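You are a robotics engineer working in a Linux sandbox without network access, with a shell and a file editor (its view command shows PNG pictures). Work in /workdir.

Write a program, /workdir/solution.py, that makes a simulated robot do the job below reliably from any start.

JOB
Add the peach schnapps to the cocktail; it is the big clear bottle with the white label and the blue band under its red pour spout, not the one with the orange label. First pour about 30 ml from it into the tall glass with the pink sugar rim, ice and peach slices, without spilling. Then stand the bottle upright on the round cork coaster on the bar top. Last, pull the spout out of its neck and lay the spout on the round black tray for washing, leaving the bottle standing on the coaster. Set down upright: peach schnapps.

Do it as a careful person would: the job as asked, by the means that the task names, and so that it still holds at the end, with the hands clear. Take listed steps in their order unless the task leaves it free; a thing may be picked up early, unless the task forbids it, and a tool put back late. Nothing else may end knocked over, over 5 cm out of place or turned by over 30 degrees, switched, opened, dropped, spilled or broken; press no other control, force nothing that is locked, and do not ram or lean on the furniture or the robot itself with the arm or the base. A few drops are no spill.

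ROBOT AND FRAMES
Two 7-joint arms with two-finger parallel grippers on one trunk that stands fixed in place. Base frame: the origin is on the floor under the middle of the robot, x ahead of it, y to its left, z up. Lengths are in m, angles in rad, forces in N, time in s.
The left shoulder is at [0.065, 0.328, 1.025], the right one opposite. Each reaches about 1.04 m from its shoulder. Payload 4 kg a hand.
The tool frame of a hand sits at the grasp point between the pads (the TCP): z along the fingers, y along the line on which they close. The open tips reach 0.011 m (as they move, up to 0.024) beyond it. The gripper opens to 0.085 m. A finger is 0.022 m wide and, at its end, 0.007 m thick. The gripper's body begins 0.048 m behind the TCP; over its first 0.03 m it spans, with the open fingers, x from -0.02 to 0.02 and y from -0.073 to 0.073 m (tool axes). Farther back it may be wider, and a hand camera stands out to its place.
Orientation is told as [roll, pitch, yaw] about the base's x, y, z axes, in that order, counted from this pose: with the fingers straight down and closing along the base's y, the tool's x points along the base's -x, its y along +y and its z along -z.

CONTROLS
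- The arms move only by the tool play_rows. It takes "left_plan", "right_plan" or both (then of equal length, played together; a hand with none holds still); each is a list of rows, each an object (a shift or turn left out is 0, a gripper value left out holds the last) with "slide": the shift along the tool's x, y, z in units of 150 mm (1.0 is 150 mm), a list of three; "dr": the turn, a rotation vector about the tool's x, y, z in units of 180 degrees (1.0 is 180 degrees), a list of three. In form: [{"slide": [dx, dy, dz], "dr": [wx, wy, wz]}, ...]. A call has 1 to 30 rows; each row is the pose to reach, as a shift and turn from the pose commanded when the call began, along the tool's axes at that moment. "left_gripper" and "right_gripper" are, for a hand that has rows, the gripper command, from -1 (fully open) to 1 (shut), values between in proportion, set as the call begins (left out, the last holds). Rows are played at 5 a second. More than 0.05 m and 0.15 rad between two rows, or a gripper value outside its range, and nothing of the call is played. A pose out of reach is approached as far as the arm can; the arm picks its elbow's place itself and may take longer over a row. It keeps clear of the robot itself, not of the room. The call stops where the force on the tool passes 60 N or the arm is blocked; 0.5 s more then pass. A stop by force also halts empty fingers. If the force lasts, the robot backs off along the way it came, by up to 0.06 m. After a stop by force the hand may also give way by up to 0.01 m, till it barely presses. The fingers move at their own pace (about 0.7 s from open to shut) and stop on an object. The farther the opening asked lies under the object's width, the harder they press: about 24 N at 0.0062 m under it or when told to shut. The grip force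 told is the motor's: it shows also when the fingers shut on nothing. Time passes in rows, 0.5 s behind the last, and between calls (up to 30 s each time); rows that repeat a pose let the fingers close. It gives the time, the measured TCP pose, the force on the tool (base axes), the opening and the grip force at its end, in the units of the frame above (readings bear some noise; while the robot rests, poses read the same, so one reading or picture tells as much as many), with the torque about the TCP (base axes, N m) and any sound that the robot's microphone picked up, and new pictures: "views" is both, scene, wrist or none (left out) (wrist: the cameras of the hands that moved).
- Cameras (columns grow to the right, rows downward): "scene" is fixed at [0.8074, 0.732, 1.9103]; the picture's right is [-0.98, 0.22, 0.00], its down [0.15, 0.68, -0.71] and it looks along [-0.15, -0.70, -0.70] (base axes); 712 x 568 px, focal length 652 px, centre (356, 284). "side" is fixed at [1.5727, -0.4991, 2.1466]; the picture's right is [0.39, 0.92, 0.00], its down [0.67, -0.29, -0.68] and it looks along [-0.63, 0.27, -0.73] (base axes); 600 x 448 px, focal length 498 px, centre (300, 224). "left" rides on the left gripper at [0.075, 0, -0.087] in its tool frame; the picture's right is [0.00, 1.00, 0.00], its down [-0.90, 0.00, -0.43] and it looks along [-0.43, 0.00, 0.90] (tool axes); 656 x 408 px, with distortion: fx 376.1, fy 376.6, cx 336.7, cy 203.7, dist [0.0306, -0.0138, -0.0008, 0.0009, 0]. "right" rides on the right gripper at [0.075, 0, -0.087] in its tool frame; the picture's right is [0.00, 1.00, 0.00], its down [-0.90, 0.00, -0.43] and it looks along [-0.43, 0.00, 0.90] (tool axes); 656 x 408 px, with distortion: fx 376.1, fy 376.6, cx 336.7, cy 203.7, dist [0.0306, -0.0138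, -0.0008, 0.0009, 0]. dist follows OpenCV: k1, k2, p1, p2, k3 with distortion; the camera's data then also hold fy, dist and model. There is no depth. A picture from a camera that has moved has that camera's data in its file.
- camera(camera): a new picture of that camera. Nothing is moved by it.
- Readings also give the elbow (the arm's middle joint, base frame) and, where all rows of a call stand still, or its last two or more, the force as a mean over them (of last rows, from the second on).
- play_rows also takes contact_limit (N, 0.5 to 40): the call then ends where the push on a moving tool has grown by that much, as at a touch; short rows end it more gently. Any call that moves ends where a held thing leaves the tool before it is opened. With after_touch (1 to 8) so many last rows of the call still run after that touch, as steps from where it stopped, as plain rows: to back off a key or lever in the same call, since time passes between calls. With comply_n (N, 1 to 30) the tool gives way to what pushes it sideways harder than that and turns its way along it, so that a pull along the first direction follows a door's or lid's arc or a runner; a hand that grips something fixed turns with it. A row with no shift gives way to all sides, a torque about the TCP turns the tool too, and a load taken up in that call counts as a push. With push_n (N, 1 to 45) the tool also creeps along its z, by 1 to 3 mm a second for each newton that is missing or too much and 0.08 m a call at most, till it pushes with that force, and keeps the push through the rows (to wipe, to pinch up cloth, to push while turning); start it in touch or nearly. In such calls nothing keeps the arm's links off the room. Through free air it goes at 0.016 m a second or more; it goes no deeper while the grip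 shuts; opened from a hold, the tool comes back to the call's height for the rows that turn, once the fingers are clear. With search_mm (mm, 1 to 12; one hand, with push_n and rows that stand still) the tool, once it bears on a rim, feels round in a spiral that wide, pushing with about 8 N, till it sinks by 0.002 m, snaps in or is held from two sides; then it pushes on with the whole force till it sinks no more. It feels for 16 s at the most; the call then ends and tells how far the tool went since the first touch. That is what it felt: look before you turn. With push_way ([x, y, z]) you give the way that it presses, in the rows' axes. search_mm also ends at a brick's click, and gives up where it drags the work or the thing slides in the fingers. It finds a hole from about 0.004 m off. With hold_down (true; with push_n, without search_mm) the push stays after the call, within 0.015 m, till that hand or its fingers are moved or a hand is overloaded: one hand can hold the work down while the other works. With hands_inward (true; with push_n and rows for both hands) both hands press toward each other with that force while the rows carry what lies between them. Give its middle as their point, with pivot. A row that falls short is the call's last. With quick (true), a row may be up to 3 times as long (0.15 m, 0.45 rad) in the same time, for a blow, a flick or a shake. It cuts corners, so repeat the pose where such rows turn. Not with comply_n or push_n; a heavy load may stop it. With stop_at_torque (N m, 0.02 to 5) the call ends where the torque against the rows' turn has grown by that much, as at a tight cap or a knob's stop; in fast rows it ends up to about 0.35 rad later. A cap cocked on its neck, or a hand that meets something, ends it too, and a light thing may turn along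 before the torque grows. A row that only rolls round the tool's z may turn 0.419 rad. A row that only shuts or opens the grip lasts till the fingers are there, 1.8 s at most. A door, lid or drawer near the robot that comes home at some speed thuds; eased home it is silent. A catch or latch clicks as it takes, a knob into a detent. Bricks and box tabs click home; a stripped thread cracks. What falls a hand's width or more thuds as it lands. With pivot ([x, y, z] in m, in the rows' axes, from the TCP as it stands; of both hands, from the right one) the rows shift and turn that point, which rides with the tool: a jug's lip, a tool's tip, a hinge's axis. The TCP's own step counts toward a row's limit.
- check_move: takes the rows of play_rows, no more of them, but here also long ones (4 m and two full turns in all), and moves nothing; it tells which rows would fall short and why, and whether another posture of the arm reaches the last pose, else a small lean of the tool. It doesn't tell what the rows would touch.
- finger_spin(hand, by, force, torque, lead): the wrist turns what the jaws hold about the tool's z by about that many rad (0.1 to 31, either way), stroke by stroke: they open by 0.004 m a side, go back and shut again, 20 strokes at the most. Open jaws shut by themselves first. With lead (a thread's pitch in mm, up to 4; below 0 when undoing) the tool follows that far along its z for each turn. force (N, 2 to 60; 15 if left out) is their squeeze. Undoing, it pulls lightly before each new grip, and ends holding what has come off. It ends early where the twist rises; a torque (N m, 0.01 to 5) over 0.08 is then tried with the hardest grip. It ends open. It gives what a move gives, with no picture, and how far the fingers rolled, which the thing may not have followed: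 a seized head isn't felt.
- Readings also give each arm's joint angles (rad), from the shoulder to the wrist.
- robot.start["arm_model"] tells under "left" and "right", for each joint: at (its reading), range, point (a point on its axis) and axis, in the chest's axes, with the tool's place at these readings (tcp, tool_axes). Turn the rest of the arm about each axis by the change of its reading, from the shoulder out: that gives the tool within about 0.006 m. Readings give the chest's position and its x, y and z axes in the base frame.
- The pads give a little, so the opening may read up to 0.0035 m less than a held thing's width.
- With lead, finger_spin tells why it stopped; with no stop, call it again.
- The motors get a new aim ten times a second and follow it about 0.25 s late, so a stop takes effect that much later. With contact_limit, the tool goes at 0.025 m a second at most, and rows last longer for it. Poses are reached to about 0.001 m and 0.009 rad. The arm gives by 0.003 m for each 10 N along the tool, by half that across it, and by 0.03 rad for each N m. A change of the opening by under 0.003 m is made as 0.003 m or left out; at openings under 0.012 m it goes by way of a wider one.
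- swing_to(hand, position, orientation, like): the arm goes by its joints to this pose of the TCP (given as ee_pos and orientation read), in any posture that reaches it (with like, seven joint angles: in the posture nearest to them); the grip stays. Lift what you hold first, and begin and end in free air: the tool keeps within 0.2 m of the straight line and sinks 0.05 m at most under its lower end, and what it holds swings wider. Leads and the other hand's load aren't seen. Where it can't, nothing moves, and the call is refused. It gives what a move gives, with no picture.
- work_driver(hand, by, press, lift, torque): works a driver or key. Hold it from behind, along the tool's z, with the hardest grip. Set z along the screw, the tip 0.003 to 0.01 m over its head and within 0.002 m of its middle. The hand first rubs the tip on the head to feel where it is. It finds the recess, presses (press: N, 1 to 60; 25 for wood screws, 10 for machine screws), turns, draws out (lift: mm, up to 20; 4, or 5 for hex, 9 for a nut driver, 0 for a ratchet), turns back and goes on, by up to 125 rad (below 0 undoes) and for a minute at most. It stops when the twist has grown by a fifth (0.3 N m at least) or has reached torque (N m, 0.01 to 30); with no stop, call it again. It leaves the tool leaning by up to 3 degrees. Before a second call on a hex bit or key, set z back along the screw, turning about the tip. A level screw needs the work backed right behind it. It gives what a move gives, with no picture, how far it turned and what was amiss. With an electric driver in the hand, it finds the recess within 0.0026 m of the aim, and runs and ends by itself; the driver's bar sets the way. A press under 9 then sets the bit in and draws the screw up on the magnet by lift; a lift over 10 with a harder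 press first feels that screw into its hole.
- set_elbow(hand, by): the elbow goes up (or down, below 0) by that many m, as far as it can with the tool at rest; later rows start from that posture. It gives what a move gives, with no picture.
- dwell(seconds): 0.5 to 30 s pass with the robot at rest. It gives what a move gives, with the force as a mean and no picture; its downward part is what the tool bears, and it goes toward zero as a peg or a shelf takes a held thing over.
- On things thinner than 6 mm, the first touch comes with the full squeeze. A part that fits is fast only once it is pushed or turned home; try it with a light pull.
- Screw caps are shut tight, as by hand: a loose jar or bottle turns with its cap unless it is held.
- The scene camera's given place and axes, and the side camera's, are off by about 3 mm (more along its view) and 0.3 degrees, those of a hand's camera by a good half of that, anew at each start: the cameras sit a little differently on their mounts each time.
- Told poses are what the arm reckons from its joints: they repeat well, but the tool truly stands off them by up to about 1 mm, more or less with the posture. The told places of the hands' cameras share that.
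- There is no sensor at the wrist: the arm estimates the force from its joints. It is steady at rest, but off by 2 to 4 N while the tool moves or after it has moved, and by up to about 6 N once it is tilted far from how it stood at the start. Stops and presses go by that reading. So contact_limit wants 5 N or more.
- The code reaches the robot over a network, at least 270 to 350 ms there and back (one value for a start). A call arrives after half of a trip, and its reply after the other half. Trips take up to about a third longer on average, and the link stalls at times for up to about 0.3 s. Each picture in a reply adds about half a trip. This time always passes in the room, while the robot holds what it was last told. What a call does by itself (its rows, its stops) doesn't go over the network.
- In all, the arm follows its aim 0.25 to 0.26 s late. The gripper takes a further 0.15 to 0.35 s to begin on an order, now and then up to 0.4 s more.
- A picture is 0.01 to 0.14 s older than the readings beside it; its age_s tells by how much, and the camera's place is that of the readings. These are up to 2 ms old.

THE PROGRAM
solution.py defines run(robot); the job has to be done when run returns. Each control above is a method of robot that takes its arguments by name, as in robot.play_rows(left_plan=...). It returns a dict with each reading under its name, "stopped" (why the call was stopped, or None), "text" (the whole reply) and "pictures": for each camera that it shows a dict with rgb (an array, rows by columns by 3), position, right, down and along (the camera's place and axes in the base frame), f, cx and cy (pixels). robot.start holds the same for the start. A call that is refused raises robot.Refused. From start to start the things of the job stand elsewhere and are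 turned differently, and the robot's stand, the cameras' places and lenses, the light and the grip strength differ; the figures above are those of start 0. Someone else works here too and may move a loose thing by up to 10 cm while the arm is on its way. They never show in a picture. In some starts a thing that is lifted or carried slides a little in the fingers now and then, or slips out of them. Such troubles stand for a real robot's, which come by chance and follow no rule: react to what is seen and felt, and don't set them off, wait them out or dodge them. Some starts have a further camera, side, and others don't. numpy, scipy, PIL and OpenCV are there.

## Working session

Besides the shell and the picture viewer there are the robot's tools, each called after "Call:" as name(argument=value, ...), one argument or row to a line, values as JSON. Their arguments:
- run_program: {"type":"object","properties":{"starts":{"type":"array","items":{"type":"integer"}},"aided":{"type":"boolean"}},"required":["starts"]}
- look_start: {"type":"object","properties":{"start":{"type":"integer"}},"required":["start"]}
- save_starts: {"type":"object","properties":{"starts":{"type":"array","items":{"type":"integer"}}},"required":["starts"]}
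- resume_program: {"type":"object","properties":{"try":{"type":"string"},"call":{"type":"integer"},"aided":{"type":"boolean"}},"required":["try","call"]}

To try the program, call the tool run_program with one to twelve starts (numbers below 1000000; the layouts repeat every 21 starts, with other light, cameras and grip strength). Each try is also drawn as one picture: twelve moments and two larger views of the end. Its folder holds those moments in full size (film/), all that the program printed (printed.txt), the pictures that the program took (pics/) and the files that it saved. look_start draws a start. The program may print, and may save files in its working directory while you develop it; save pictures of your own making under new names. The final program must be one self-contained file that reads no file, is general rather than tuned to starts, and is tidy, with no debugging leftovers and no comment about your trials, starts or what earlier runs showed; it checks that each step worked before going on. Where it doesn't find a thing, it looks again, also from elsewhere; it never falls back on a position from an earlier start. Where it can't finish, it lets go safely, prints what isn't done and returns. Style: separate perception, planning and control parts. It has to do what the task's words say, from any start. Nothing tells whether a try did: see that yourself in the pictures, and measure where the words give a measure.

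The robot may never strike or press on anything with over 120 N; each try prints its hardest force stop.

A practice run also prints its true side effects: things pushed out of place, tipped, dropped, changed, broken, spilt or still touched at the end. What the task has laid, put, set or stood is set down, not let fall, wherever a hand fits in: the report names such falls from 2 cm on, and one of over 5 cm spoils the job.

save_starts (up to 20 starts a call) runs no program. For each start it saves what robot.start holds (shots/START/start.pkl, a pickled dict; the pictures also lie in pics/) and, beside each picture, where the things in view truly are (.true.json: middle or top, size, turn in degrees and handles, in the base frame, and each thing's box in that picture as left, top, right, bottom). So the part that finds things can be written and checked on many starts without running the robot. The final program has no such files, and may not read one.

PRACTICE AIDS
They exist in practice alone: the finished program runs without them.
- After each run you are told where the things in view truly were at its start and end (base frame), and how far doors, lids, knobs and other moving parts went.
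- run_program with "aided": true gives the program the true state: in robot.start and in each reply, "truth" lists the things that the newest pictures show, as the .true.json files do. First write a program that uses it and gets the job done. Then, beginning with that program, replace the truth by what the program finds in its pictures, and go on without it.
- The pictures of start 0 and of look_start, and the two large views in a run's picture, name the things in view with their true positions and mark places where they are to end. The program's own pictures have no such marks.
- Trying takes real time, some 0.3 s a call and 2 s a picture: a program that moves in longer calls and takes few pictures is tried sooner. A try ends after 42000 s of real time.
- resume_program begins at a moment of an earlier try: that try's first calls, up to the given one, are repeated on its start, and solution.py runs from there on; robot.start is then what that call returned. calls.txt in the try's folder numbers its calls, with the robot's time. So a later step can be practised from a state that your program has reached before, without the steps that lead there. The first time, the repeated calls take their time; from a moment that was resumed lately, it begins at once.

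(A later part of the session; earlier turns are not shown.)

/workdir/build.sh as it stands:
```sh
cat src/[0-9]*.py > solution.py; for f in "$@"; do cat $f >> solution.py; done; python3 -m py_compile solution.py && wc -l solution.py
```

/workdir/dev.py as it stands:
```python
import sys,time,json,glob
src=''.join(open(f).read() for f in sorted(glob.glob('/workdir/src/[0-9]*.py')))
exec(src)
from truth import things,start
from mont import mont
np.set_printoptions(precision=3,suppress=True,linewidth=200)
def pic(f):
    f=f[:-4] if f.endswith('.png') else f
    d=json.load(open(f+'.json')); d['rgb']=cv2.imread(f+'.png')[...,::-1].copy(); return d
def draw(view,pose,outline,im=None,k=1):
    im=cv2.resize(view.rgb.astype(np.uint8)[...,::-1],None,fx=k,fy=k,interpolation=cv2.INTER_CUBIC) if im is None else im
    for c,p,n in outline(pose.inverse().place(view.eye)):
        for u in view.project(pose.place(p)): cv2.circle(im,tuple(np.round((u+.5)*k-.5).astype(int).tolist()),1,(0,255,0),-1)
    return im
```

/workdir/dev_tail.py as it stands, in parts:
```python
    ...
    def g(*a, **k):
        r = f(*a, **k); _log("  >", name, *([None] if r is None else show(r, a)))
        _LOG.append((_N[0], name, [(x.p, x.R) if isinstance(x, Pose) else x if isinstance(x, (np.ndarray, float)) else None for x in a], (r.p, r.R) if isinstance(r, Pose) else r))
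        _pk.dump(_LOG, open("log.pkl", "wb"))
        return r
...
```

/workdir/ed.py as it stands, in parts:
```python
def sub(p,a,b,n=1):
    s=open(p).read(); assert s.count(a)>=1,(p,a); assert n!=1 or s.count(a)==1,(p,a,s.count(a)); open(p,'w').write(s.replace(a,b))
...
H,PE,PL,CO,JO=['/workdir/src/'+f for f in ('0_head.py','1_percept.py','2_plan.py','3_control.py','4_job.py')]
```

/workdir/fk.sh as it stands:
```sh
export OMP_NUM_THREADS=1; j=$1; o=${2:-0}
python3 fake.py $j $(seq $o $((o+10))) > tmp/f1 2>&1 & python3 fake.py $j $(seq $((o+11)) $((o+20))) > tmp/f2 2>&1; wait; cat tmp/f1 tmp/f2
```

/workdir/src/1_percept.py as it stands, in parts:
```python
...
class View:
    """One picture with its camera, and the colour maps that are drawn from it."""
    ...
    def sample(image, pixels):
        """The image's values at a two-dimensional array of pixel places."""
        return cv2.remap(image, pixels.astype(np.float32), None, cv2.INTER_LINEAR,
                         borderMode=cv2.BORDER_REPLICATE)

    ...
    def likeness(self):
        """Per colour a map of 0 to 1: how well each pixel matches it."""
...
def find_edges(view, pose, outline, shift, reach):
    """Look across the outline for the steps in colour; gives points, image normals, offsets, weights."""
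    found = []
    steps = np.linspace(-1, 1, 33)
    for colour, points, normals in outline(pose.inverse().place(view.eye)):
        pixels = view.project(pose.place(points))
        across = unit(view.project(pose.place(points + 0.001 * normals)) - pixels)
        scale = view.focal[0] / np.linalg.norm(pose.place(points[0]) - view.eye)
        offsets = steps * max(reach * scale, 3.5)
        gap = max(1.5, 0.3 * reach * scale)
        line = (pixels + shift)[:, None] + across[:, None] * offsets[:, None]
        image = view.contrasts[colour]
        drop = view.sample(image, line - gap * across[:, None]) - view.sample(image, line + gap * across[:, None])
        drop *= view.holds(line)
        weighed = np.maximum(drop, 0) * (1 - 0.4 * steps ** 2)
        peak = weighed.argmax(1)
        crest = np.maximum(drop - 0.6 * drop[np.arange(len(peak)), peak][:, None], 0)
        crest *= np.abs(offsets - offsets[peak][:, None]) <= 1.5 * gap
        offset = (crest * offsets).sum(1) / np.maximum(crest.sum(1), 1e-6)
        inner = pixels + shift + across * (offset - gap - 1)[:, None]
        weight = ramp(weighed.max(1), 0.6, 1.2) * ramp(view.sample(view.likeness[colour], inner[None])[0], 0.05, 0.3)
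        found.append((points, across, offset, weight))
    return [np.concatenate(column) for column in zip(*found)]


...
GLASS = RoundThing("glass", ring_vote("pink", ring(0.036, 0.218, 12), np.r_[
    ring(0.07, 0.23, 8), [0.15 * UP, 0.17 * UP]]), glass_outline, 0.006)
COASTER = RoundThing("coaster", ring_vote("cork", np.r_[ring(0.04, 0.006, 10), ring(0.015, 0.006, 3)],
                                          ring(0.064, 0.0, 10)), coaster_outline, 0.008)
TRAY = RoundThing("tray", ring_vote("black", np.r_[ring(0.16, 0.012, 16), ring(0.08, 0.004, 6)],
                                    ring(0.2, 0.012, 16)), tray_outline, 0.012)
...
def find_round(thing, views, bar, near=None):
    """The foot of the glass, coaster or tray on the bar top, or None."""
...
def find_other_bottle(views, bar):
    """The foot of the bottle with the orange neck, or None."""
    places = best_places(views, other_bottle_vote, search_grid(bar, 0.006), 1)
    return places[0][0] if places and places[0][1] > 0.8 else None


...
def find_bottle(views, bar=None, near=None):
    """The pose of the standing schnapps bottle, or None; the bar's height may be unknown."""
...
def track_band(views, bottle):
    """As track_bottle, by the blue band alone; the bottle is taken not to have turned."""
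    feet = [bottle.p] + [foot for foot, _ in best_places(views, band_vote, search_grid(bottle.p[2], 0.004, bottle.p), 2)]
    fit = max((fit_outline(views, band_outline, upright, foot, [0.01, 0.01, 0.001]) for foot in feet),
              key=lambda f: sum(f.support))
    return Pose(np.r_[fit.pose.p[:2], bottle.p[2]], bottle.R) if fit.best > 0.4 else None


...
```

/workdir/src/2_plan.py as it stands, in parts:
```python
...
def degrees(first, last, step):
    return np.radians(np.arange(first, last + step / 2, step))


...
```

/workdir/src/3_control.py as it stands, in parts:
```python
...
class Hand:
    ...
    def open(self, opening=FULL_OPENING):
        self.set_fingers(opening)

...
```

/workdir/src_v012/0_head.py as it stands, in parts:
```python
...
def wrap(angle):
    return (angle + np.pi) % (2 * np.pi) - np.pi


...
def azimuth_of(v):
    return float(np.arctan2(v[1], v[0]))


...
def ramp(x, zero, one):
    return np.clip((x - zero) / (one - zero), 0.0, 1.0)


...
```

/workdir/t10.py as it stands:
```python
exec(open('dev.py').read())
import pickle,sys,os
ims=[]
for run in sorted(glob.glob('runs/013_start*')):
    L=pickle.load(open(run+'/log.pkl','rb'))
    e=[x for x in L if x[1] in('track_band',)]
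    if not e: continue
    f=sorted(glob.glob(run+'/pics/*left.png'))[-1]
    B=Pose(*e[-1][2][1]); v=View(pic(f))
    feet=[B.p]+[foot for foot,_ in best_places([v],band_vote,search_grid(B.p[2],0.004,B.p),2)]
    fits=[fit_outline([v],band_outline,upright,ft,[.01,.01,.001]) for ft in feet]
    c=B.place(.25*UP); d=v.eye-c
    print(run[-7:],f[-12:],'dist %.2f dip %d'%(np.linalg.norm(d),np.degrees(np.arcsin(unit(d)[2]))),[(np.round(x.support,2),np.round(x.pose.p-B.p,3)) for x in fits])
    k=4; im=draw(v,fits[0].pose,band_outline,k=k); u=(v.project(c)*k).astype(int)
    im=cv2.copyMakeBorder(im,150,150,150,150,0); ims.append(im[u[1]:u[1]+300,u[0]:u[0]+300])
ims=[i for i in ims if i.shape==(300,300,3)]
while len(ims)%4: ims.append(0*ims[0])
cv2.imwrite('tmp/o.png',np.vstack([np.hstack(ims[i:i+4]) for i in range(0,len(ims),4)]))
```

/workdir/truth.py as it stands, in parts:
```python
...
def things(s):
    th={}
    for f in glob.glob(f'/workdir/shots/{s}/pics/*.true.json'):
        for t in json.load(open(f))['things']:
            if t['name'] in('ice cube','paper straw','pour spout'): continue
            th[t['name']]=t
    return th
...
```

```bash
cd /workdir && cp -r src src_v013b && cat ed.py && cat tp.py | head -40 && python3 - <<'E'
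from ed import *
sub(PE,'''        inner = pixels + shift + across * (offset - gap - 1)[:, None]
        weight = ramp(weighed.max(1), 0.6, 1.2) * ramp(view.sample(view.likeness[colour], inner[None])[0], 0.05, 0.3)
''','''        inner = pixels + shift + across * (offset - gap - np.array([[1.0], [3.0], [5.0]]))[..., None]
        weight = ramp(weighed.max(1), 0.6, 1.2) * ramp(view.sample(view.likeness[colour], inner).max(0), 0.05, 0.3)
''')
E
python3 t10.py
```

```text
def sub(p,a,b,n=1):
    s=open(p).read(); assert s.count(a)>=1,(p,a); assert n!=1 or s.count(a)==1,(p,a,s.count(a)); open(p,'w').write(s.replace(a,b))
def block(p,a,b,new):
    s=open(p).read(); i=s.index(a); j=s.index(b,i) if b else len(s); open(p,'w').write(s[:i]+new+s[j:])
H,PE,PL,CO,JO=['/workdir/src/'+f for f in ('0_head.py','1_percept.py','2_plan.py','3_control.py','4_job.py')]
import sys,time
exec(open('src/0_head.py').read()+open('src/1_percept.py').read())
from truth import *
np.set_printoptions(precision=1,suppress=True,linewidth=200)
cams=sys.argv[1].split(',')
for s in map(int,sys.argv[2:]):
    st=start(s); t=things(s); g=lambda n:np.r_[t[n]['centre'][:2],0.945]
    V=[View(st['pictures'][k]) for k in cams]; t0=time.time()
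    b=find_bottle(V,None if 'side' in cams else 0.945); t1=time.time()
    e=lambda p,n: None if p is None else ((p-g(n))*1000)[:2]
    print(s,None if b is None else ((b.p-g('peach schnapps bottle'))*1000,round(np.degrees(wrap(azimuth_of(b.R[:,0])-np.radians(t['peach schnapps bottle']['yaw']))))),
      'G',e(find_round(GLASS,V,0.945),'sugar-rimmed glass'),'C',e(find_round(COASTER,V,0.945),'coaster'),'T',e(find_round(TRAY,V,0.945),'round tray'),'V',e(find_other_bottle(V,0.945),'peach vodka bottle'),'%.1f %.1f'%(t1-t0,time.time()-t1))
start52 118_left.png dist 0.39 dip 56 [(array([0.51]), array([-0.002, -0.   , -0.   ])), (array([0.52]), array([-0.003, -0.   ,  0.   ]))]
start53 117_left.png dist 0.39 dip 56 [(array([0.53]), array([ 0.002,  0.001, -0.   ])), (array([0.53]), array([0.001, 0.002, 0.   ]))]
start54 108_left.png dist 0.37 dip 48 [(array([0.15]), array([-0.   ,  0.001, -0.   ])), (array([0.16]), array([0.006, 0.013, 0.   ]))]
start55 042_left.png dist 0.11 dip 42 [(array([0.05]), array([0.004, 0.001, 0.   ])), (array([0.15]), array([ 0.005, -0.014,  0.   ])), (array([0.03]), array([ 0.04 , -0.026, -0.   ]))]
start56 107_left.png dist 0.39 dip 56 [(array([0.39]), array([-0.003,  0.002, -0.   ])), (array([0.39]), array([-0.003,  0.002,  0.   ]))]
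start57 111_left.png dist 0.39 dip 56 [(array([0.37]), array([-0.003, -0.002, -0.   ])), (array([0.37]), array([-0.003, -0.001,  0.   ]))]
start58 108_left.png dist 0.39 dip 56 [(array([0.36]), array([-0.002,  0.002, -0.   ])), (array([0.36]), array([-0.003,  0.002,  0.   ]))]
start59 115_left.png dist 0.35 dip 52 [(array([0.]), array([0., 0., 0.]))]
start60 108_left.png dist 0.39 dip 56 [(array([0.56]), array([-0.001,  0.001, -0.   ])), (array([0.55]), array([-0.001,  0.002,  0.   ]))]
start61 126_left.png dist 0.36 dip 50 [(array([0.]), array([0., 0., 0.]))]
start62 111_left.png dist 0.39 dip 56 [(array([0.41]), array([-0.005,  0.002, -0.   ])), (array([0.41]), array([-0.005,  0.003,  0.   ]))]
start69 126_left.png dist 0.39 dip 56 [(array([0.71]), array([-0.001,  0.003, -0.   ])), (array([0.71]), array([-0.002,  0.003,  0.   ]))]
```

```bash
cd /workdir && python3 - <<'E'
from ed import *
sub(PE,"bottle.R) if fit.best > 0.4 else None","bottle.R) if fit.best > 0.3 else None")
E
cat > t12.py <<'E'
exec(open('dev.py').read())
import sys
for run in sorted(sum([glob.glob(g) for g in sys.argv[1:]],[])):
    s=int(run.split('start')[1]); t=things(s%21); g=lambda n:np.r_[t[n]['centre'][:2],0.945]
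    fs=[f for f in sorted(glob.glob(run+'/pics/*.png')) if '/000_' not in f][:3]
    V=[View(pic(f)) for f in fs]; b=find_bottle(V); bar=b.p[2]
    e=lambda p,n: None if p is None else ((p-g(n))*1000)[:2].round().astype(int).tolist()
    print(s,((b.p-g('peach schnapps bottle'))*1000).round(1),round(np.degrees(wrap(azimuth_of(b.R[:,0])-np.radians(t['peach schnapps bottle']['yaw'])))),
      'G',e(find_round(GLASS,V,bar),'sugar-rimmed glass'),'C',e(find_round(COASTER,V,bar),'coaster'),'T',e(find_round(TRAY,V,bar),'round tray'),'V',e(find_other_bottle(V,bar),'peach vodka bottle'))
E
export OMP_NUM_THREADS=1; (python3 t12.py 'runs/012*' > tmp/a &  python3 t12.py 'runs/013*' > tmp/b; wait); cat tmp/a tmp/b; nproc
```

```text
42 [-1.9  0.3  2.1] 5 G [-1, 1] C [1, -2] T [1, 1] V [-1, 1]
43 [ 0.7 -1.3 -0.2] 18 G [2, 1] C [1, 0] T [2, 0] V [-1, 4]
44 [-2.  -0.2  2.4] -2 G [-2, 0] C [-2, -1] T [-4, 1] V [-3, 2]
45 [-0.3 -0.8  2.4] 8 G [0, 0] C [1, -1] T [2, 2] V [3, -3]
46 [-0.7 -0.8  0.6] 3 G [0, 0] C [1, -2] T [1, 1] V [-1, -2]
47 [-1.4  4.3  2.2] 4 G [-2, 4] C [-5, 2] T [-6, 3] V [-7, 5]
48 [0.2 0.1 1.4] -6 G [1, 1] C [6, -11] T [1, -1] V [2, -2]
49 [ 0.2 -1.5  1.5] -2 G [1, 0] C [1, 2] T [3, 2] V [-5, -5]
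50 [-2.6  4.6 -0.3] 0 G [-3, 5] C [-2, 6] T [-5, 6] V [2, 10]
51 [-2.2  2.1  2.9] 2 G [-3, 3] C [-2, 2] T [-7, 4] V [0, 0]
52 [-0.2  1.3  0. ] -1 G [1, 2] C [1, 3] T [2, 3] V [-1, 2]
53 [-0.4  3.3  1.5] 7 G [-1, 4] C [0, 1] T [-5, 3] V [-1, 4]
54 [-0.6  0.5  3. ] -4 G [-1, 1] C [0, -2] T [-3, 1] V [0, 0]
55 [-1.4 -0.8  1.9] -7 G [-2, -2] C [0, -2] T [-3, -2] V [-3, -1]
56 [-0.4 -2.5  2.2] 4 G [-1, -1] C [0, -3] T [-4, 0] V [3, -8]
57 [-2.1  0.9  1.5] -4 G [-3, 0] C [-3, -1] T [-5, -1] V [-4, 6]
58 [-0.3 -0.4  2.7] -5 G [-1, 0] C [1, -2] T [-3, -1] V [-4, 1]
59 [-0.   3.6  3.7] -2 G [0, 4] C [-1, 5] T [-4, 5] V [1, 3]
60 [-0.5  0.5  2.1] 2 G [-1, 2] C [0, 0] T [-5, 3] V [-1, 1]
61 [-1.2 -0.2  1.1] 4 G [-2, 0] C [-1, 0] T [-4, -1] V [-5, 6]
62 [ 0.1 -1.1  1.1] 5 G [0, 0] C [-1, 0] T [-2, 0] V [-4, 6]
69 [-0.2 -0.4  2.7] 0 G [-1, 1] C [-6, -11] T [-4, 3] V [0, -1]
1
```

```bash
cd /workdir && time bash fk.sh 0 | grep -v "^The level"
```

```text
0 ok n-99 b-64 p-55 b-60 F51 pitch43 {'elbl': (-0.006, 'pour')} T182 cpu3
1 ok n-94 n-94 b-59 p-55 b-69 F61 pitch51 {'elbl': (0.019, 'pour')} T187 cpu3
2 ok b-15 p-45 b-49 F44 pitch36 {} T170 cpu3
3 ok n-84 b-69 p-55 b-70 F59 pitch43 {'GV': (0.021, 'pour')} T178 cpu3
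4 ok n-99 b-39 p-55 b-70 F53 pitch52 {} T182 cpu3
5 ok n-64 b-39 p-65 b-70 F67 pitch36 {'GV': (0.022, 'pour')} T175 cpu2
6 ok n-26 b-65 p-55 b-59 F50 pitch44 {} T178 cpu2
7 ok n-69 b-49 p-55 b-70 F54 pitch35 {} T175 cpu3
8 ok b-39 p-55 b-70 F57 pitch20 {} T165 cpu2
9 ok n-74 n-74 b-54 p-55 b-9 F57 pitch36 {} T184 cpu3
10 ok n-99 b-39 p-45 b-69 F59 pitch44 {} T174 cpu2
11 ok n-98 b-54 p-55 b-70 F53 pitch44 {} T182 cpu3
12 ok b-30 p-45 b-90 F54 pitch52 {} T172 cpu2
13 ok n24 n24 b-5 p-55 b-90 F59 pitch52 {'GV': (0.022, 'pour')} T185 cpu3
14 ok b-39 p-45 b-80 F61 pitch59 {} T166 cpu2
15 ok b-64 p-55 b-59 F38 pitch52 {} T170 cpu3
16 ok b-64 p-55 b-59 F53 pitch52 {} T163 cpu2
17 ok n-89 b-39 p-55 b-90 F54 pitch59 {'GV': (0.02, 'pour')} T178 cpu2
18 ok b4 p-55 b-69 F59 pitch52 {} T163 cpu2
19 ok n-64 n-69 b-54 p-75 b-69 F53 pitch52 {'GV': (0.02, 'pour')} T188 cpu3
20 ok n-8 b-40 p-14 b9 F29 pitch43 {'easel': (0.011, 'lay_')} T182 cpu2
real	0m34.633s
user	1m3.440s
sys	0m0.401s
```

```bash
cd /workdir && bash fk.sh 1 21 | grep -v "^The level" | cut -c1-170; bash build.sh dev_tail.py
```

```text
21 ok n-99 b-64 p-55 b-60 F51 pitch35 {'elbl': (-0.006, 'pour')} T188 cpu3
22 ok n-94 n-94 b-59 p-55 b-80 F59 pitch51 {'elbl': (0.019, 'pour')} T187 cpu3
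23 ok b-15 p-45 b-49 F44 pitch36 {} T167 cpu2
24 ok n-94 b-49 p-55 b-69 F59 pitch43 {} T174 cpu3
25 ok n-99 b-39 p-65 b-59 F53 pitch52 {'GV': (0.017, 'pour'), 'easel': (0.011, 'pull')} T181 cpu3
26 ok n-64 b-39 p-65 b-80 F63 pitch36 {'GV': (0.022, 'pour')} T176 cpu2
27 ok n-26 b-65 p-55 b-59 F50 pitch52 {} T180 cpu2
28 ok n-49 n-49 b-39 p-45 b-59 F51 pitch35 {} T192 cpu3
29 ok b-39 p-45 b-69 F57 pitch20 {} T168 cpu2
30 ok n-74 n-74 b-54 p-55 b-69 F61 pitch36 {} T189 cpu3
31 ok n-99 b-39 p-45 b-69 F59 pitch35 {} T174 cpu2
32 ok n-98 b-54 p-55 b-49 F52 pitch44 {'elbl': (0.009, 'pour')} T182 cpu3
33 ok b-30 p-35 b-99 F54 pitch60 {} T174 cpu2
34 ok n24 n24 b-5 p-55 b-49 F53 pitch52 {'GV': (0.022, 'pour')} T184 cpu3
35 ok b-39 p-45 b-80 F61 pitch44 {} T166 cpu2
36 ok n-54 b-34 p-55 b-60 F38 pitch52 {'GV': (0.022, 'pour')} T184 cpu3
37 ok b-64 p-55 b-59 F53 pitch52 {'GV': (0.021, 'lay_')} T166 cpu2
38 ok n-89 b-39 p-55 b-80 F60 pitch59 {'GV': (0.02, 'pour')} T176 cpu2
39 ok b4 p-55 b-69 F59 pitch35 {} T163 cpu2
40 ok n24 n24 n24 n24 n24 n29 n29 b14 p-45 b-79 F52 pitch52 {'GV': (0.021, 'pour'), 'easel': (0.0, 'lay_')} T227 cpu3
41 ok n-8 b-40 p-25 b9 F26 pitch44 {'easel': (0.01, 'lay_')} T175 cpu2
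1702 solution.py
```

Call:
run_program(
  starts=[76,97,75,80,82,83,81,63,72,78],
)

```text
start 76: the program ran to its end; ended at 206 s after 100 calls; force stops 0; side effects: none; picture: runs/014_start76/film.png
truly, at the start (base frame, m): peach schnapps bottle middle [0.629, -0.179, 1.091], turned -171.0 degrees; sugar-rimmed glass middle [0.694, -0.062, 1.058], turned 90.0 degrees; coaster middle [0.508, 0.039, 0.948], turned -128.0 degrees; round tray middle [0.93, -0.06, 0.957], turned 90.0 degrees; pour spout middle [0.629, -0.179, 1.252], turned -171.0 degrees; peach vodka bottle middle [0.71, -0.418, 1.088], turned 114.0 degrees; pour spout middle [0.71, -0.418, 1.246], turned 114.0 degrees; ice cube middle [0.722, 0.362, 0.995], turned 94.0 degrees; ice cube middle [0.735, 0.316, 1.001], turned 48.0 degrees; ice cube middle [0.731, 0.33, 0.976], turned 106.0 degrees; ice cube middle [0.741, 0.401, 0.993], turned 103.0 degrees; ice cube middle [0.735, 0.392, 0.965], turned 69.0 degrees; ice cube middle [0.754, 0.367, 0.994], turned -135.0 degrees; ice cube middle [0.761, 0.303, 0.992], turned 108.0 degrees; ice cube middle [0.764, 0.337, 0.993], turned 106.0 degrees; paper straw middle [0.722, 0.549, 1.053], turned -165.0 degrees
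truly, at the end (base frame, m): peach schnapps bottle middle [0.506, 0.04, 1.097], turned 24.0 degrees; sugar-rimmed glass middle [0.694, -0.062, 1.058], turned 90.0 degrees; coaster middle [0.507, 0.038, 0.948], turned -128.0 degrees; round tray middle [0.93, -0.06, 0.957], turned 90.0 degrees; ice cube middle [0.687, -0.049, 1.166], turned 97.0 degrees; ice cube middle [0.735, 0.316, 1.001], turned 48.0 degrees; ice cube middle [0.785, 0.31, 1.012], turned 84.0 degrees; ice cube middle [0.674, -0.057, 1.139], turned 84.0 degrees; ice cube middle [0.822, 0.306, 1.015], turned 123.0 degrees; ice cube middle [0.761, 0.303, 0.992], turned 108.0 degrees; ice cube middle [0.722, 0.362, 0.995], turned 94.0 degrees; ice cube middle [0.701, -0.076, 1.138], turned 88.0 degrees; ice cube middle [0.764, 0.337, 0.993], turned 106.0 degrees; ice cube middle [0.79, 0.374, 1.006], turned 156.0 degrees; plain tall glass middle [0.88, 0.185, 1.058], turned 90.0 degrees; ice cube middle [0.754, 0.367, 0.994], turned -135.0 degrees
truly, parts that move: scored flap turns from 0 (shut) to 80 (open) degrees: 0 at the start, 0 to 0 on the way, 0 at the end; ring pull turns from 0 (shut) to 85 (open) degrees: -0 at the start, -0 to -0 on the way, -0 at the end
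The level in the bottle could not be read; the dose is by time alone.
Done: the schnapps is poured, the bottle stands on the coaster, the spout lies on the tray.

start 97: the program ran to its end; ended at 200 s after 101 calls; force stops 0; side effects: none; picture: runs/014_start97/film.png
truly, at the start (base frame, m): peach schnapps bottle middle [0.629, -0.179, 1.091], turned -171.0 degrees; sugar-rimmed glass middle [0.694, -0.062, 1.058], turned 90.0 degrees; coaster middle [0.508, 0.039, 0.948], turned -128.0 degrees; round tray middle [0.93, -0.06, 0.957], turned 90.0 degrees; pour spout middle [0.629, -0.179, 1.252], turned -171.0 degrees; peach vodka bottle middle [0.71, -0.418, 1.088], turned 114.0 degrees; pour spout middle [0.71, -0.418, 1.246], turned 114.0 degrees; ice cube middle [0.741, 0.401, 0.993], turned 103.0 degrees; ice cube middle [0.754, 0.367, 0.994], turned -135.0 degrees; ice cube middle [0.764, 0.337, 0.993], turned 106.0 degrees; paper straw middle [0.722, 0.549, 1.053], turned -165.0 degrees; paper straw middle [0.728, 0.538, 1.053], turned -132.0 degrees; ice cube middle [0.701, -0.076, 1.139], turned 88.0 degrees; paper straw middle [0.72, 0.563, 1.053], turned 166.0 degrees; ice cube middle [0.687, -0.049, 1.166], turned 97.0 degrees; ice cube middle [0.785, 0.31, 1.012], turned 84.0 degrees
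truly, at the end (base frame, m): peach schnapps bottle middle [0.509, 0.038, 1.097], turned 25.0 degrees; sugar-rimmed glass middle [0.694, -0.062, 1.058], turned 90.0 degrees; coaster middle [0.509, 0.039, 0.948], turned -128.0 degrees; round tray middle [0.93, -0.06, 0.957], turned 90.0 degrees; pour spout middle [0.71, -0.418, 1.246], turned 114.0 degrees; ice cube middle [0.687, -0.049, 1.166], turned 97.0 degrees; ice cube middle [0.674, -0.057, 1.139], turned 84.0 degrees; ice cube middle [0.701, -0.076, 1.138], turned 88.0 degrees; ice cube middle [0.704, -0.047, 1.138], turned 84.0 degrees; ice cube middle [0.785, 0.31, 1.012], turned 84.0 degrees; ice cube middle [0.822, 0.306, 1.015], turned 123.0 degrees; ice cube middle [0.764, 0.337, 0.993], turned 106.0 degrees; plain tall glass middle [0.88, 0.185, 1.058], turned 90.0 degrees; ice cube middle [0.79, 0.374, 1.006], turned 156.0 degrees; ice cube middle [0.754, 0.367, 0.994], turned -135.0 degrees; ice cube middle [0.846, 0.34, 1.015], turned 98.0 degrees
truly, parts that move: scored flap turns from 0 (shut) to 80 (open) degrees: 0 at the start, 0 to 0 on the way, 0 at the end; ring pull turns from 0 (shut) to 85 (open) degrees: -0 at the start, -0 to -0 on the way, -0 at the end
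The level has sunk by about 34 ml.
Done: the schnapps is poured, the bottle stands on the coaster, the spout lies on the tray.

start 75: the program ran to its end; ended at 176 s after 89 calls; force stops 0; side effects: none; picture: runs/014_start75/film.png
truly, at the start (base frame, m): peach schnapps bottle middle [0.441, -0.228, 1.091], turned 67.0 degrees; sugar-rimmed glass middle [0.644, 0.038, 1.058], turned 90.0 degrees; coaster middle [0.459, 0.172, 0.948], turned 113.0 degrees; round tray middle [0.88, 0.04, 0.957], turned 90.0 degrees; pour spout middle [0.441, -0.228, 1.252], turned 67.0 degrees; peach vodka bottle middle [0.66, -0.318, 1.088], turned 114.0 degrees; pour spout middle [0.66, -0.318, 1.246], turned 114.0 degrees; ice cube middle [0.691, 0.501, 0.993], turned 103.0 degrees; ice cube middle [0.637, 0.051, 1.166], turned 97.0 degrees; ice cube middle [0.654, 0.053, 1.139], turned 84.0 degrees; ice bucket middle [0.735, 0.46, 1.005], turned 90.0 degrees; ice cube middle [0.74, 0.474, 1.006], turned 156.0 degrees; ice cube middle [0.651, 0.024, 1.139], turned 88.0 degrees; peach slice middle [0.698, -0.57, 0.958], turned -90.0 degrees; paper straw middle [0.678, 0.638, 1.053], turned -132.0 degrees; paper straw middle [0.672, 0.649, 1.053], turned -165.0 degrees
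truly, at the end (base frame, m): peach schnapps bottle middle [0.456, 0.171, 1.097], turned 26.0 degrees; sugar-rimmed glass middle [0.644, 0.038, 1.058], turned 90.0 degrees; coaster middle [0.458, 0.171, 0.948], turned 113.0 degrees; round tray middle [0.88, 0.04, 0.957], turned 90.0 degrees; ice cube middle [0.637, 0.051, 1.166], turned 97.0 degrees; ice cube middle [0.654, 0.053, 1.138], turned 85.0 degrees; ice cube middle [0.735, 0.41, 1.012], turned 84.0 degrees; ice cube middle [0.772, 0.406, 1.015], turned 123.0 degrees; ice cube middle [0.651, 0.024, 1.138], turned 88.0 degrees; plain tall glass middle [0.83, 0.285, 1.058], turned 90.0 degrees; ice cube middle [0.74, 0.474, 1.006], turned 156.0 degrees; ice cube middle [0.796, 0.44, 1.015], turned 98.0 degrees; ice cube middle [0.786, 0.474, 1.018], turned 89.0 degrees; ice cube middle [0.691, 0.501, 0.993], turned 103.0 degrees; ice bucket middle [0.735, 0.46, 1.005], turned 90.0 degrees; ice cube middle [0.765, 0.403, 0.984], turned 73.0 degrees
truly, parts that move: scored flap turns from 0 (shut) to 80 (open) degrees: 0 at the start, 0 to 0 on the way, 0 at the end; ring pull turns from 0 (shut) to 85 (open) degrees: -0 at the start, -0 to -0 on the way, -0 at the end
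The level has sunk by about 35 ml.
Done: the schnapps is poured, the bottle stands on the coaster, the spout lies on the tray.

start 80: the program ran to its end; ended at 177 s after 94 calls; force stops 0; side effects: none; picture: runs/014_start80/film.png
truly, at the start (base frame, m): peach schnapps bottle middle [0.513, -0.11, 1.091], turned -12.0 degrees; sugar-rimmed glass middle [0.644, -0.062, 1.058], turned 90.0 degrees; coaster middle [0.432, 0.144, 0.948], turned 9.0 degrees; round tray middle [0.88, -0.06, 0.957], turned 90.0 degrees; pour spout middle [0.513, -0.11, 1.252], turned -12.0 degrees; peach vodka bottle middle [0.66, -0.418, 1.088], turned 114.0 degrees; pour spout middle [0.66, -0.418, 1.246], turned 114.0 degrees; ice cube middle [0.672, 0.362, 0.995], turned 94.0 degrees; ice cube middle [0.691, 0.401, 0.993], turned 103.0 degrees; ice cube middle [0.704, 0.367, 0.994], turned -135.0 degrees; ice cube middle [0.714, 0.337, 0.993], turned 106.0 degrees; paper straw middle [0.678, 0.538, 1.053], turned -132.0 degrees; paper straw middle [0.672, 0.549, 1.053], turned -165.0 degrees; ice cube middle [0.624, -0.057, 1.14], turned 84.0 degrees; ice cube middle [0.651, -0.076, 1.139], turned 88.0 degrees; ice cube middle [0.735, 0.31, 1.012], turned 84.0 degrees
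truly, at the end (base frame, m): peach schnapps bottle middle [0.431, 0.149, 1.097], turned -5.0 degrees; sugar-rimmed glass middle [0.644, -0.062, 1.058], turned 90.0 degrees; coaster middle [0.432, 0.144, 0.948], turned 9.0 degrees; round tray middle [0.88, -0.06, 0.957], turned 90.0 degrees; ice cube middle [0.637, -0.049, 1.166], turned 97.0 degrees; ice cube middle [0.654, -0.047, 1.138], turned 85.0 degrees; ice cube middle [0.624, -0.057, 1.139], turned 84.0 degrees; ice cube middle [0.735, 0.31, 1.012], turned 84.0 degrees; ice cube middle [0.772, 0.306, 1.015], turned 123.0 degrees; ice cube middle [0.672, 0.362, 0.995], turned 94.0 degrees; ice cube middle [0.651, -0.076, 1.138], turned 88.0 degrees; ice cube middle [0.714, 0.337, 0.993], turned 106.0 degrees; ice cube middle [0.74, 0.374, 1.006], turned 156.0 degrees; plain tall glass middle [0.83, 0.185, 1.058], turned 90.0 degrees; ice cube middle [0.704, 0.367, 0.994], turned -135.0 degrees; ice cube middle [0.796, 0.34, 1.015], turned 98.0 degrees
truly, parts that move: scored flap turns from 0 (shut) to 80 (open) degrees: 0 at the start, 0 to 0 on the way, 0 at the end; ring pull turns from 0 (shut) to 85 (open) degrees: -0 at the start, -0 to -0 on the way, -0 at the end
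The level has sunk by about 26 ml.
Done: the schnapps is poured, the bottle stands on the coaster, the spout lies on the tray.

start 82: the program ran to its end; ended at 204 s after 105 calls; force stops 0; side effects: none; picture: runs/014_start82/film.png
truly, at the start (base frame, m): peach schnapps bottle middle [0.539, 0.054, 1.091], turned -86.0 degrees; sugar-rimmed glass middle [0.644, 0.038, 1.058], turned 90.0 degrees; coaster middle [0.412, 0.239, 0.948], turned -163.0 degrees; round tray middle [0.88, 0.04, 0.957], turned 90.0 degrees; peach vodka bottle middle [0.66, -0.318, 1.088], turned 114.0 degrees; pour spout middle [0.66, -0.318, 1.246], turned 114.0 degrees; pour spout middle [0.539, 0.054, 1.252], turned -86.0 degrees; ice cube middle [0.672, 0.462, 0.995], turned 94.0 degrees; ice cube middle [0.714, 0.437, 0.993], turned 106.0 degrees; ice cube middle [0.704, 0.467, 0.994], turned -135.0 degrees; ice cube middle [0.691, 0.501, 0.993], turned 103.0 degrees; ice cube middle [0.624, 0.043, 1.14], turned 84.0 degrees; ice cube middle [0.735, 0.41, 1.012], turned 84.0 degrees; ice cube middle [0.637, 0.051, 1.166], turned 97.0 degrees; ice cube middle [0.654, 0.053, 1.139], turned 84.0 degrees; ice bucket middle [0.735, 0.46, 1.005], turned 90.0 degrees
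truly, at the end (base frame, m): peach schnapps bottle middle [0.413, 0.24, 1.097], turned 12.0 degrees; sugar-rimmed glass middle [0.644, 0.038, 1.058], turned 90.0 degrees; coaster middle [0.413, 0.238, 0.948], turned -163.0 degrees; round tray middle [0.88, 0.04, 0.957], turned 90.0 degrees; ice cube middle [0.637, 0.051, 1.166], turned 97.0 degrees; ice cube middle [0.654, 0.053, 1.138], turned 84.0 degrees; ice cube middle [0.735, 0.41, 1.012], turned 84.0 degrees; ice cube middle [0.624, 0.043, 1.139], turned 84.0 degrees; ice cube middle [0.772, 0.406, 1.015], turned 123.0 degrees; ice cube middle [0.672, 0.462, 0.995], turned 94.0 degrees; ice cube middle [0.714, 0.437, 0.993], turned 106.0 degrees; ice cube middle [0.651, 0.024, 1.138], turned 88.0 degrees; plain tall glass middle [0.83, 0.285, 1.058], turned 90.0 degrees; ice cube middle [0.74, 0.474, 1.006], turned 156.0 degrees; ice cube middle [0.704, 0.467, 0.994], turned -135.0 degrees; ice cube middle [0.796, 0.44, 1.015], turned 98.0 degrees
truly, parts that move: scored flap turns from 0 (shut) to 80 (open) degrees: 0 at the start, 0 to 0 on the way, 0 at the end; ring pull turns from 0 (shut) to 85 (open) degrees: -0 at the start, -0 to -0 on the way, -0 at the end
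The level has sunk by about 30 ml.
Done: the schnapps is poured, the bottle stands on the coaster, the spout lies on the tray.

start 83: the program ran to its end; ended at 194 s after 105 calls; force stops 0; side effects: none; picture: runs/014_start83/film.png
truly, at the start (base frame, m): peach schnapps bottle middle [0.509, -0.128, 1.091], turned 82.0 degrees; sugar-rimmed glass middle [0.744, -0.012, 1.058], turned 90.0 degrees; coaster middle [0.69, 0.175, 0.948], turned 34.0 degrees; round tray middle [0.99, -0.023, 0.957], turned -179.0 degrees; pour spout middle [0.509, -0.128, 1.252], turned 82.0 degrees; peach vodka bottle middle [0.76, -0.368, 1.088], turned 114.0 degrees; pour spout middle [0.76, -0.368, 1.246], turned 114.0 degrees
truly, at the end (base frame, m): peach schnapps bottle middle [0.692, 0.171, 1.097], turned 115.0 degrees; sugar-rimmed glass middle [0.744, -0.012, 1.058], turned 90.0 degrees; coaster middle [0.691, 0.175, 0.948], turned 34.0 degrees; round tray middle [0.99, -0.023, 0.957], turned -178.0 degrees; ice cube middle [0.737, 0.001, 1.166], turned 97.0 degrees; ice cube middle [0.724, -0.007, 1.14], turned 84.0 degrees; ice cube middle [0.751, -0.026, 1.138], turned 88.0 degrees; ice cube middle [0.754, 0.003, 1.138], turned 84.0 degrees; pour spout middle [0.76, -0.368, 1.246], turned 114.0 degrees
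truly, parts that move: scored flap turns from 0 (shut) to 80 (open) degrees: 0 at the start, 0 to 0 on the way, 0 at the end; ring pull turns from 0 (shut) to 85 (open) degrees: -0 at the start, -0 to -0 on the way, -0 at the end
The level has sunk by about 30 ml.
Done: the schnapps is poured, the bottle stands on the coaster, the spout lies on the tray.

start 81: the program ran to its end; ended at 174 s after 87 calls; force stops 0; side effects: none; picture: runs/014_start81/film.png
truly, at the start (base frame, m): peach schnapps bottle middle [0.574, -0.151, 1.091], turned 100.0 degrees; sugar-rimmed glass middle [0.694, -0.062, 1.058], turned 90.0 degrees; coaster middle [0.551, -0.026, 0.948], turned -8.0 degrees; round tray middle [0.93, -0.06, 0.957], turned 90.0 degrees; pour spout middle [0.574, -0.151, 1.252], turned 100.0 degrees; peach vodka bottle middle [0.71, -0.418, 1.088], turned 114.0 degrees; pour spout middle [0.71, -0.418, 1.246], turned 114.0 degrees; ice cube middle [0.722, 0.362, 0.995], turned 94.0 degrees; ice cube middle [0.735, 0.316, 1.001], turned 48.0 degrees; ice cube middle [0.731, 0.33, 0.976], turned 106.0 degrees; ice cube middle [0.741, 0.401, 0.993], turned 103.0 degrees; ice cube middle [0.754, 0.367, 0.994], turned -135.0 degrees; ice cube middle [0.674, -0.057, 1.14], turned 84.0 degrees; ice cube middle [0.761, 0.303, 0.992], turned 108.0 degrees; ice cube middle [0.764, 0.337, 0.993], turned 106.0 degrees; paper straw middle [0.728, 0.538, 1.053], turned -132.0 degrees
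truly, at the end (base frame, m): peach schnapps bottle middle [0.543, -0.032, 1.097], turned 18.0 degrees; sugar-rimmed glass middle [0.694, -0.062, 1.058], turned 90.0 degrees; coaster middle [0.55, -0.027, 0.948], turned -8.0 degrees; round tray middle [0.93, -0.06, 0.957], turned 90.0 degrees; pour spout middle [0.71, -0.418, 1.246], turned 114.0 degrees; ice cube middle [0.687, -0.049, 1.166], turned 97.0 degrees; ice cube middle [0.704, -0.047, 1.138], turned 85.0 degrees; ice cube middle [0.674, -0.057, 1.139], turned 84.0 degrees; ice cube middle [0.735, 0.316, 1.001], turned 48.0 degrees; ice cube middle [0.785, 0.31, 1.012], turned 84.0 degrees; ice cube middle [0.822, 0.306, 1.015], turned 123.0 degrees; ice cube middle [0.761, 0.303, 0.992], turned 108.0 degrees; ice cube middle [0.722, 0.362, 0.995], turned 94.0 degrees; ice cube middle [0.701, -0.076, 1.138], turned 88.0 degrees; ice cube middle [0.764, 0.337, 0.993], turned 106.0 degrees; plain tall glass middle [0.88, 0.185, 1.058], turned 90.0 degrees
truly, parts that move: scored flap turns from 0 (shut) to 80 (open) degrees: 0 at the start, 0 to 0 on the way, 0 at the end; ring pull turns from 0 (shut) to 85 (open) degrees: -0 at the start, -0 to -0 on the way, -0 at the end
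The level has sunk by about 29 ml.
Done: the schnapps is poured, the bottle stands on the coaster, the spout lies on the tray.

start 63: the program ran to its end; ended at 175 s after 93 calls; force stops 0; side effects: none; picture: runs/014_start63/film.png
truly, at the start (base frame, m): peach schnapps bottle middle [0.511, -0.035, 1.091], turned -34.0 degrees; sugar-rimmed glass middle [0.694, -0.012, 1.058], turned 90.0 degrees; coaster middle [0.545, 0.209, 0.948], turned 98.0 degrees; round tray middle [0.983, -0.001, 0.957], turned -90.0 degrees; peach vodka bottle middle [0.71, -0.368, 1.088], turned 114.0 degrees; pour spout middle [0.511, -0.035, 1.252], turned -34.0 degrees; pour spout middle [0.71, -0.368, 1.246], turned 114.0 degrees; ice cube middle [0.722, 0.412, 0.995], turned 94.0 degrees; ice cube middle [0.741, 0.451, 0.993], turned 103.0 degrees; ice cube middle [0.754, 0.417, 0.994], turned -135.0 degrees; ice cube middle [0.775, 0.446, 0.989], turned 149.0 degrees; ice bucket middle [0.785, 0.41, 1.005], turned 90.0 degrees; paper straw middle [0.728, 0.588, 1.053], turned -132.0 degrees; ice cube middle [0.79, 0.424, 1.006], turned 156.0 degrees; paper straw middle [0.722, 0.599, 1.053], turned -165.0 degrees; ice cube middle [0.674, -0.007, 1.14], turned 84.0 degrees
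truly, at the end (base frame, m): peach schnapps bottle middle [0.547, 0.212, 1.097], turned 31.0 degrees; sugar-rimmed glass middle [0.694, -0.012, 1.058], turned 90.0 degrees; coaster middle [0.546, 0.209, 0.948], turned 98.0 degrees; round tray middle [0.983, -0.001, 0.957], turned -90.0 degrees; ice cube middle [0.687, 0.001, 1.166], turned 97.0 degrees; ice cube middle [0.704, 0.003, 1.138], turned 84.0 degrees; ice cube middle [0.674, -0.007, 1.139], turned 84.0 degrees; ice cube middle [0.701, -0.026, 1.138], turned 88.0 degrees; ice cube middle [0.785, 0.36, 1.012], turned 84.0 degrees; plain tall glass middle [0.88, 0.235, 1.058], turned 90.0 degrees; ice cube middle [0.822, 0.356, 1.015], turned 123.0 degrees; ice cube middle [0.722, 0.412, 0.995], turned 94.0 degrees; ice cube middle [0.754, 0.417, 0.994], turned -135.0 degrees; ice cube middle [0.846, 0.39, 1.015], turned 98.0 degrees; ice cube middle [0.79, 0.424, 1.006], turned 156.0 degrees; ice cube middle [0.815, 0.353, 0.984], turned 73.0 degrees
truly, parts that move: scored flap turns from 0 (shut) to 80 (open) degrees: 0 at the start, 0 to 0 on the way, 0 at the end; ring pull turns from 0 (shut) to 85 (open) degrees: -0 at the start, -0 to -0 on the way, -0 at the end
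The level has sunk by about 40 ml.
Done: the schnapps is poured, the bottle stands on the coaster, the spout lies on the tray.

start 72: the program ran to its end; ended at 202 s after 97 calls; force stops 0; side effects: none; picture: runs/014_start72/film.png
truly, at the start (base frame, m): peach schnapps bottle middle [0.671, -0.225, 1.091], turned -83.0 degrees; sugar-rimmed glass middle [0.744, -0.062, 1.058], turned 90.0 degrees; coaster middle [0.535, -0.072, 0.948], turned -56.0 degrees; round tray middle [0.98, -0.06, 0.957], turned 90.0 degrees; pour spout middle [0.671, -0.225, 1.252], turned -83.0 degrees; peach vodka bottle middle [0.76, -0.418, 1.088], turned 114.0 degrees; pour spout middle [0.76, -0.418, 1.246], turned 114.0 degrees; ice cube middle [0.772, 0.362, 0.995], turned 94.0 degrees; ice cube middle [0.785, 0.316, 1.001], turned 48.0 degrees; ice cube middle [0.781, 0.33, 0.976], turned 106.0 degrees; ice cube middle [0.791, 0.401, 0.993], turned 103.0 degrees; ice cube middle [0.724, -0.057, 1.14], turned 84.0 degrees
truly, at the end (base frame, m): peach schnapps bottle middle [0.533, -0.072, 1.097], turned 14.0 degrees; sugar-rimmed glass middle [0.744, -0.062, 1.058], turned 90.0 degrees; coaster middle [0.535, -0.072, 0.948], turned -56.0 degrees; round tray middle [0.98, -0.06, 0.957], turned 90.0 degrees; ice cube middle [0.737, -0.049, 1.166], turned 97.0 degrees; ice cube middle [0.724, -0.057, 1.14], turned 84.0 degrees; ice cube middle [0.754, -0.047, 1.138], turned 84.0 degrees; pour spout middle [0.76, -0.418, 1.246], turned 114.0 degrees; ice cube middle [0.751, -0.076, 1.138], turned 88.0 degrees; ice cube middle [0.785, 0.316, 1.001], turned 48.0 degrees; ice cube middle [0.835, 0.31, 1.012], turned 84.0 degrees; ice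 cube middle [0.811, 0.303, 0.992], turned 108.0 degrees; ice cube middle [0.772, 0.362, 0.995], turned 94.0 degrees; plain tall glass middle [0.93, 0.185, 1.058], turned 90.0 degrees; ice cube middle [0.872, 0.306, 1.015], turned 123.0 degrees
truly, parts that move: scored flap turns from 0 (shut) to 80 (open) degrees: 0 at the start, 0 to 0 on the way, 0 at the end; ring pull turns from 0 (shut) to 85 (open) degrees: -0 at the start, -0 to -0 on the way, -0 at the end
The level has sunk by about 26 ml.
Done: the schnapps is poured, the bottle stands on the coaster, the spout lies on the tray.

start 78: the program ran to its end; ended at 185 s after 91 calls; force stops 0; side effects: none; picture: runs/014_start78/film.png
truly, at the start (base frame, m): peach schnapps bottle middle [0.602, -0.262, 1.091], turned 17.0 degrees; sugar-rimmed glass middle [0.694, -0.062, 1.058], turned 90.0 degrees; coaster middle [0.645, 0.167, 0.948], turned -11.0 degrees; round tray middle [0.93, -0.06, 0.957], turned 90.0 degrees; pour spout middle [0.602, -0.262, 1.252], turned 17.0 degrees; peach vodka bottle middle [0.71, -0.418, 1.088], turned 114.0 degrees; pour spout middle [0.71, -0.418, 1.246], turned 114.0 degrees; ice cube middle [0.722, 0.362, 0.995], turned 94.0 degrees; ice cube middle [0.735, 0.316, 1.001], turned 48.0 degrees; ice cube middle [0.731, 0.33, 0.976], turned 106.0 degrees; ice cube middle [0.741, 0.401, 0.993], turned 103.0 degrees; ice cube middle [0.754, 0.367, 0.994], turned -135.0 degrees; ice cube middle [0.674, -0.057, 1.14], turned 84.0 degrees; ice cube middle [0.761, 0.303, 0.992], turned 108.0 degrees; ice cube middle [0.764, 0.337, 0.993], turned 106.0 degrees; paper straw middle [0.722, 0.549, 1.053], turned -165.0 degrees
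truly, at the end (base frame, m): peach schnapps bottle middle [0.646, 0.168, 1.097], turned 31.0 degrees; sugar-rimmed glass middle [0.694, -0.062, 1.058], turned 90.0 degrees; coaster middle [0.645, 0.167, 0.948], turned -12.0 degrees; round tray middle [0.93, -0.06, 0.957], turned 90.0 degrees; ice cube middle [0.687, -0.049, 1.166], turned 97.0 degrees; ice cube middle [0.674, -0.057, 1.14], turned 84.0 degrees; ice cube middle [0.701, -0.076, 1.138], turned 88.0 degrees; ice cube middle [0.704, -0.047, 1.138], turned 84.0 degrees; ice cube middle [0.735, 0.316, 1.001], turned 48.0 degrees; ice cube middle [0.785, 0.31, 1.012], turned 84.0 degrees; pour spout middle [0.71, -0.418, 1.246], turned 114.0 degrees; ice cube middle [0.761, 0.303, 0.992], turned 108.0 degrees; ice cube middle [0.722, 0.362, 0.995], turned 94.0 degrees; plain tall glass middle [0.88, 0.185, 1.058], turned 90.0 degrees; ice cube middle [0.822, 0.306, 1.015], turned 123.0 degrees
truly, parts that move: scored flap turns from 0 (shut) to 80 (open) degrees: 0 at the start, 0 to 0 on the way, 0 at the end; ring pull turns from 0 (shut) to 85 (open) degrees: -0 at the start, -0 to -0 on the way, -0 at the end
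The level has sunk by about 33 ml.
Done: the schnapps is poured, the bottle stands on the coaster, the spout lies on the tray.
```

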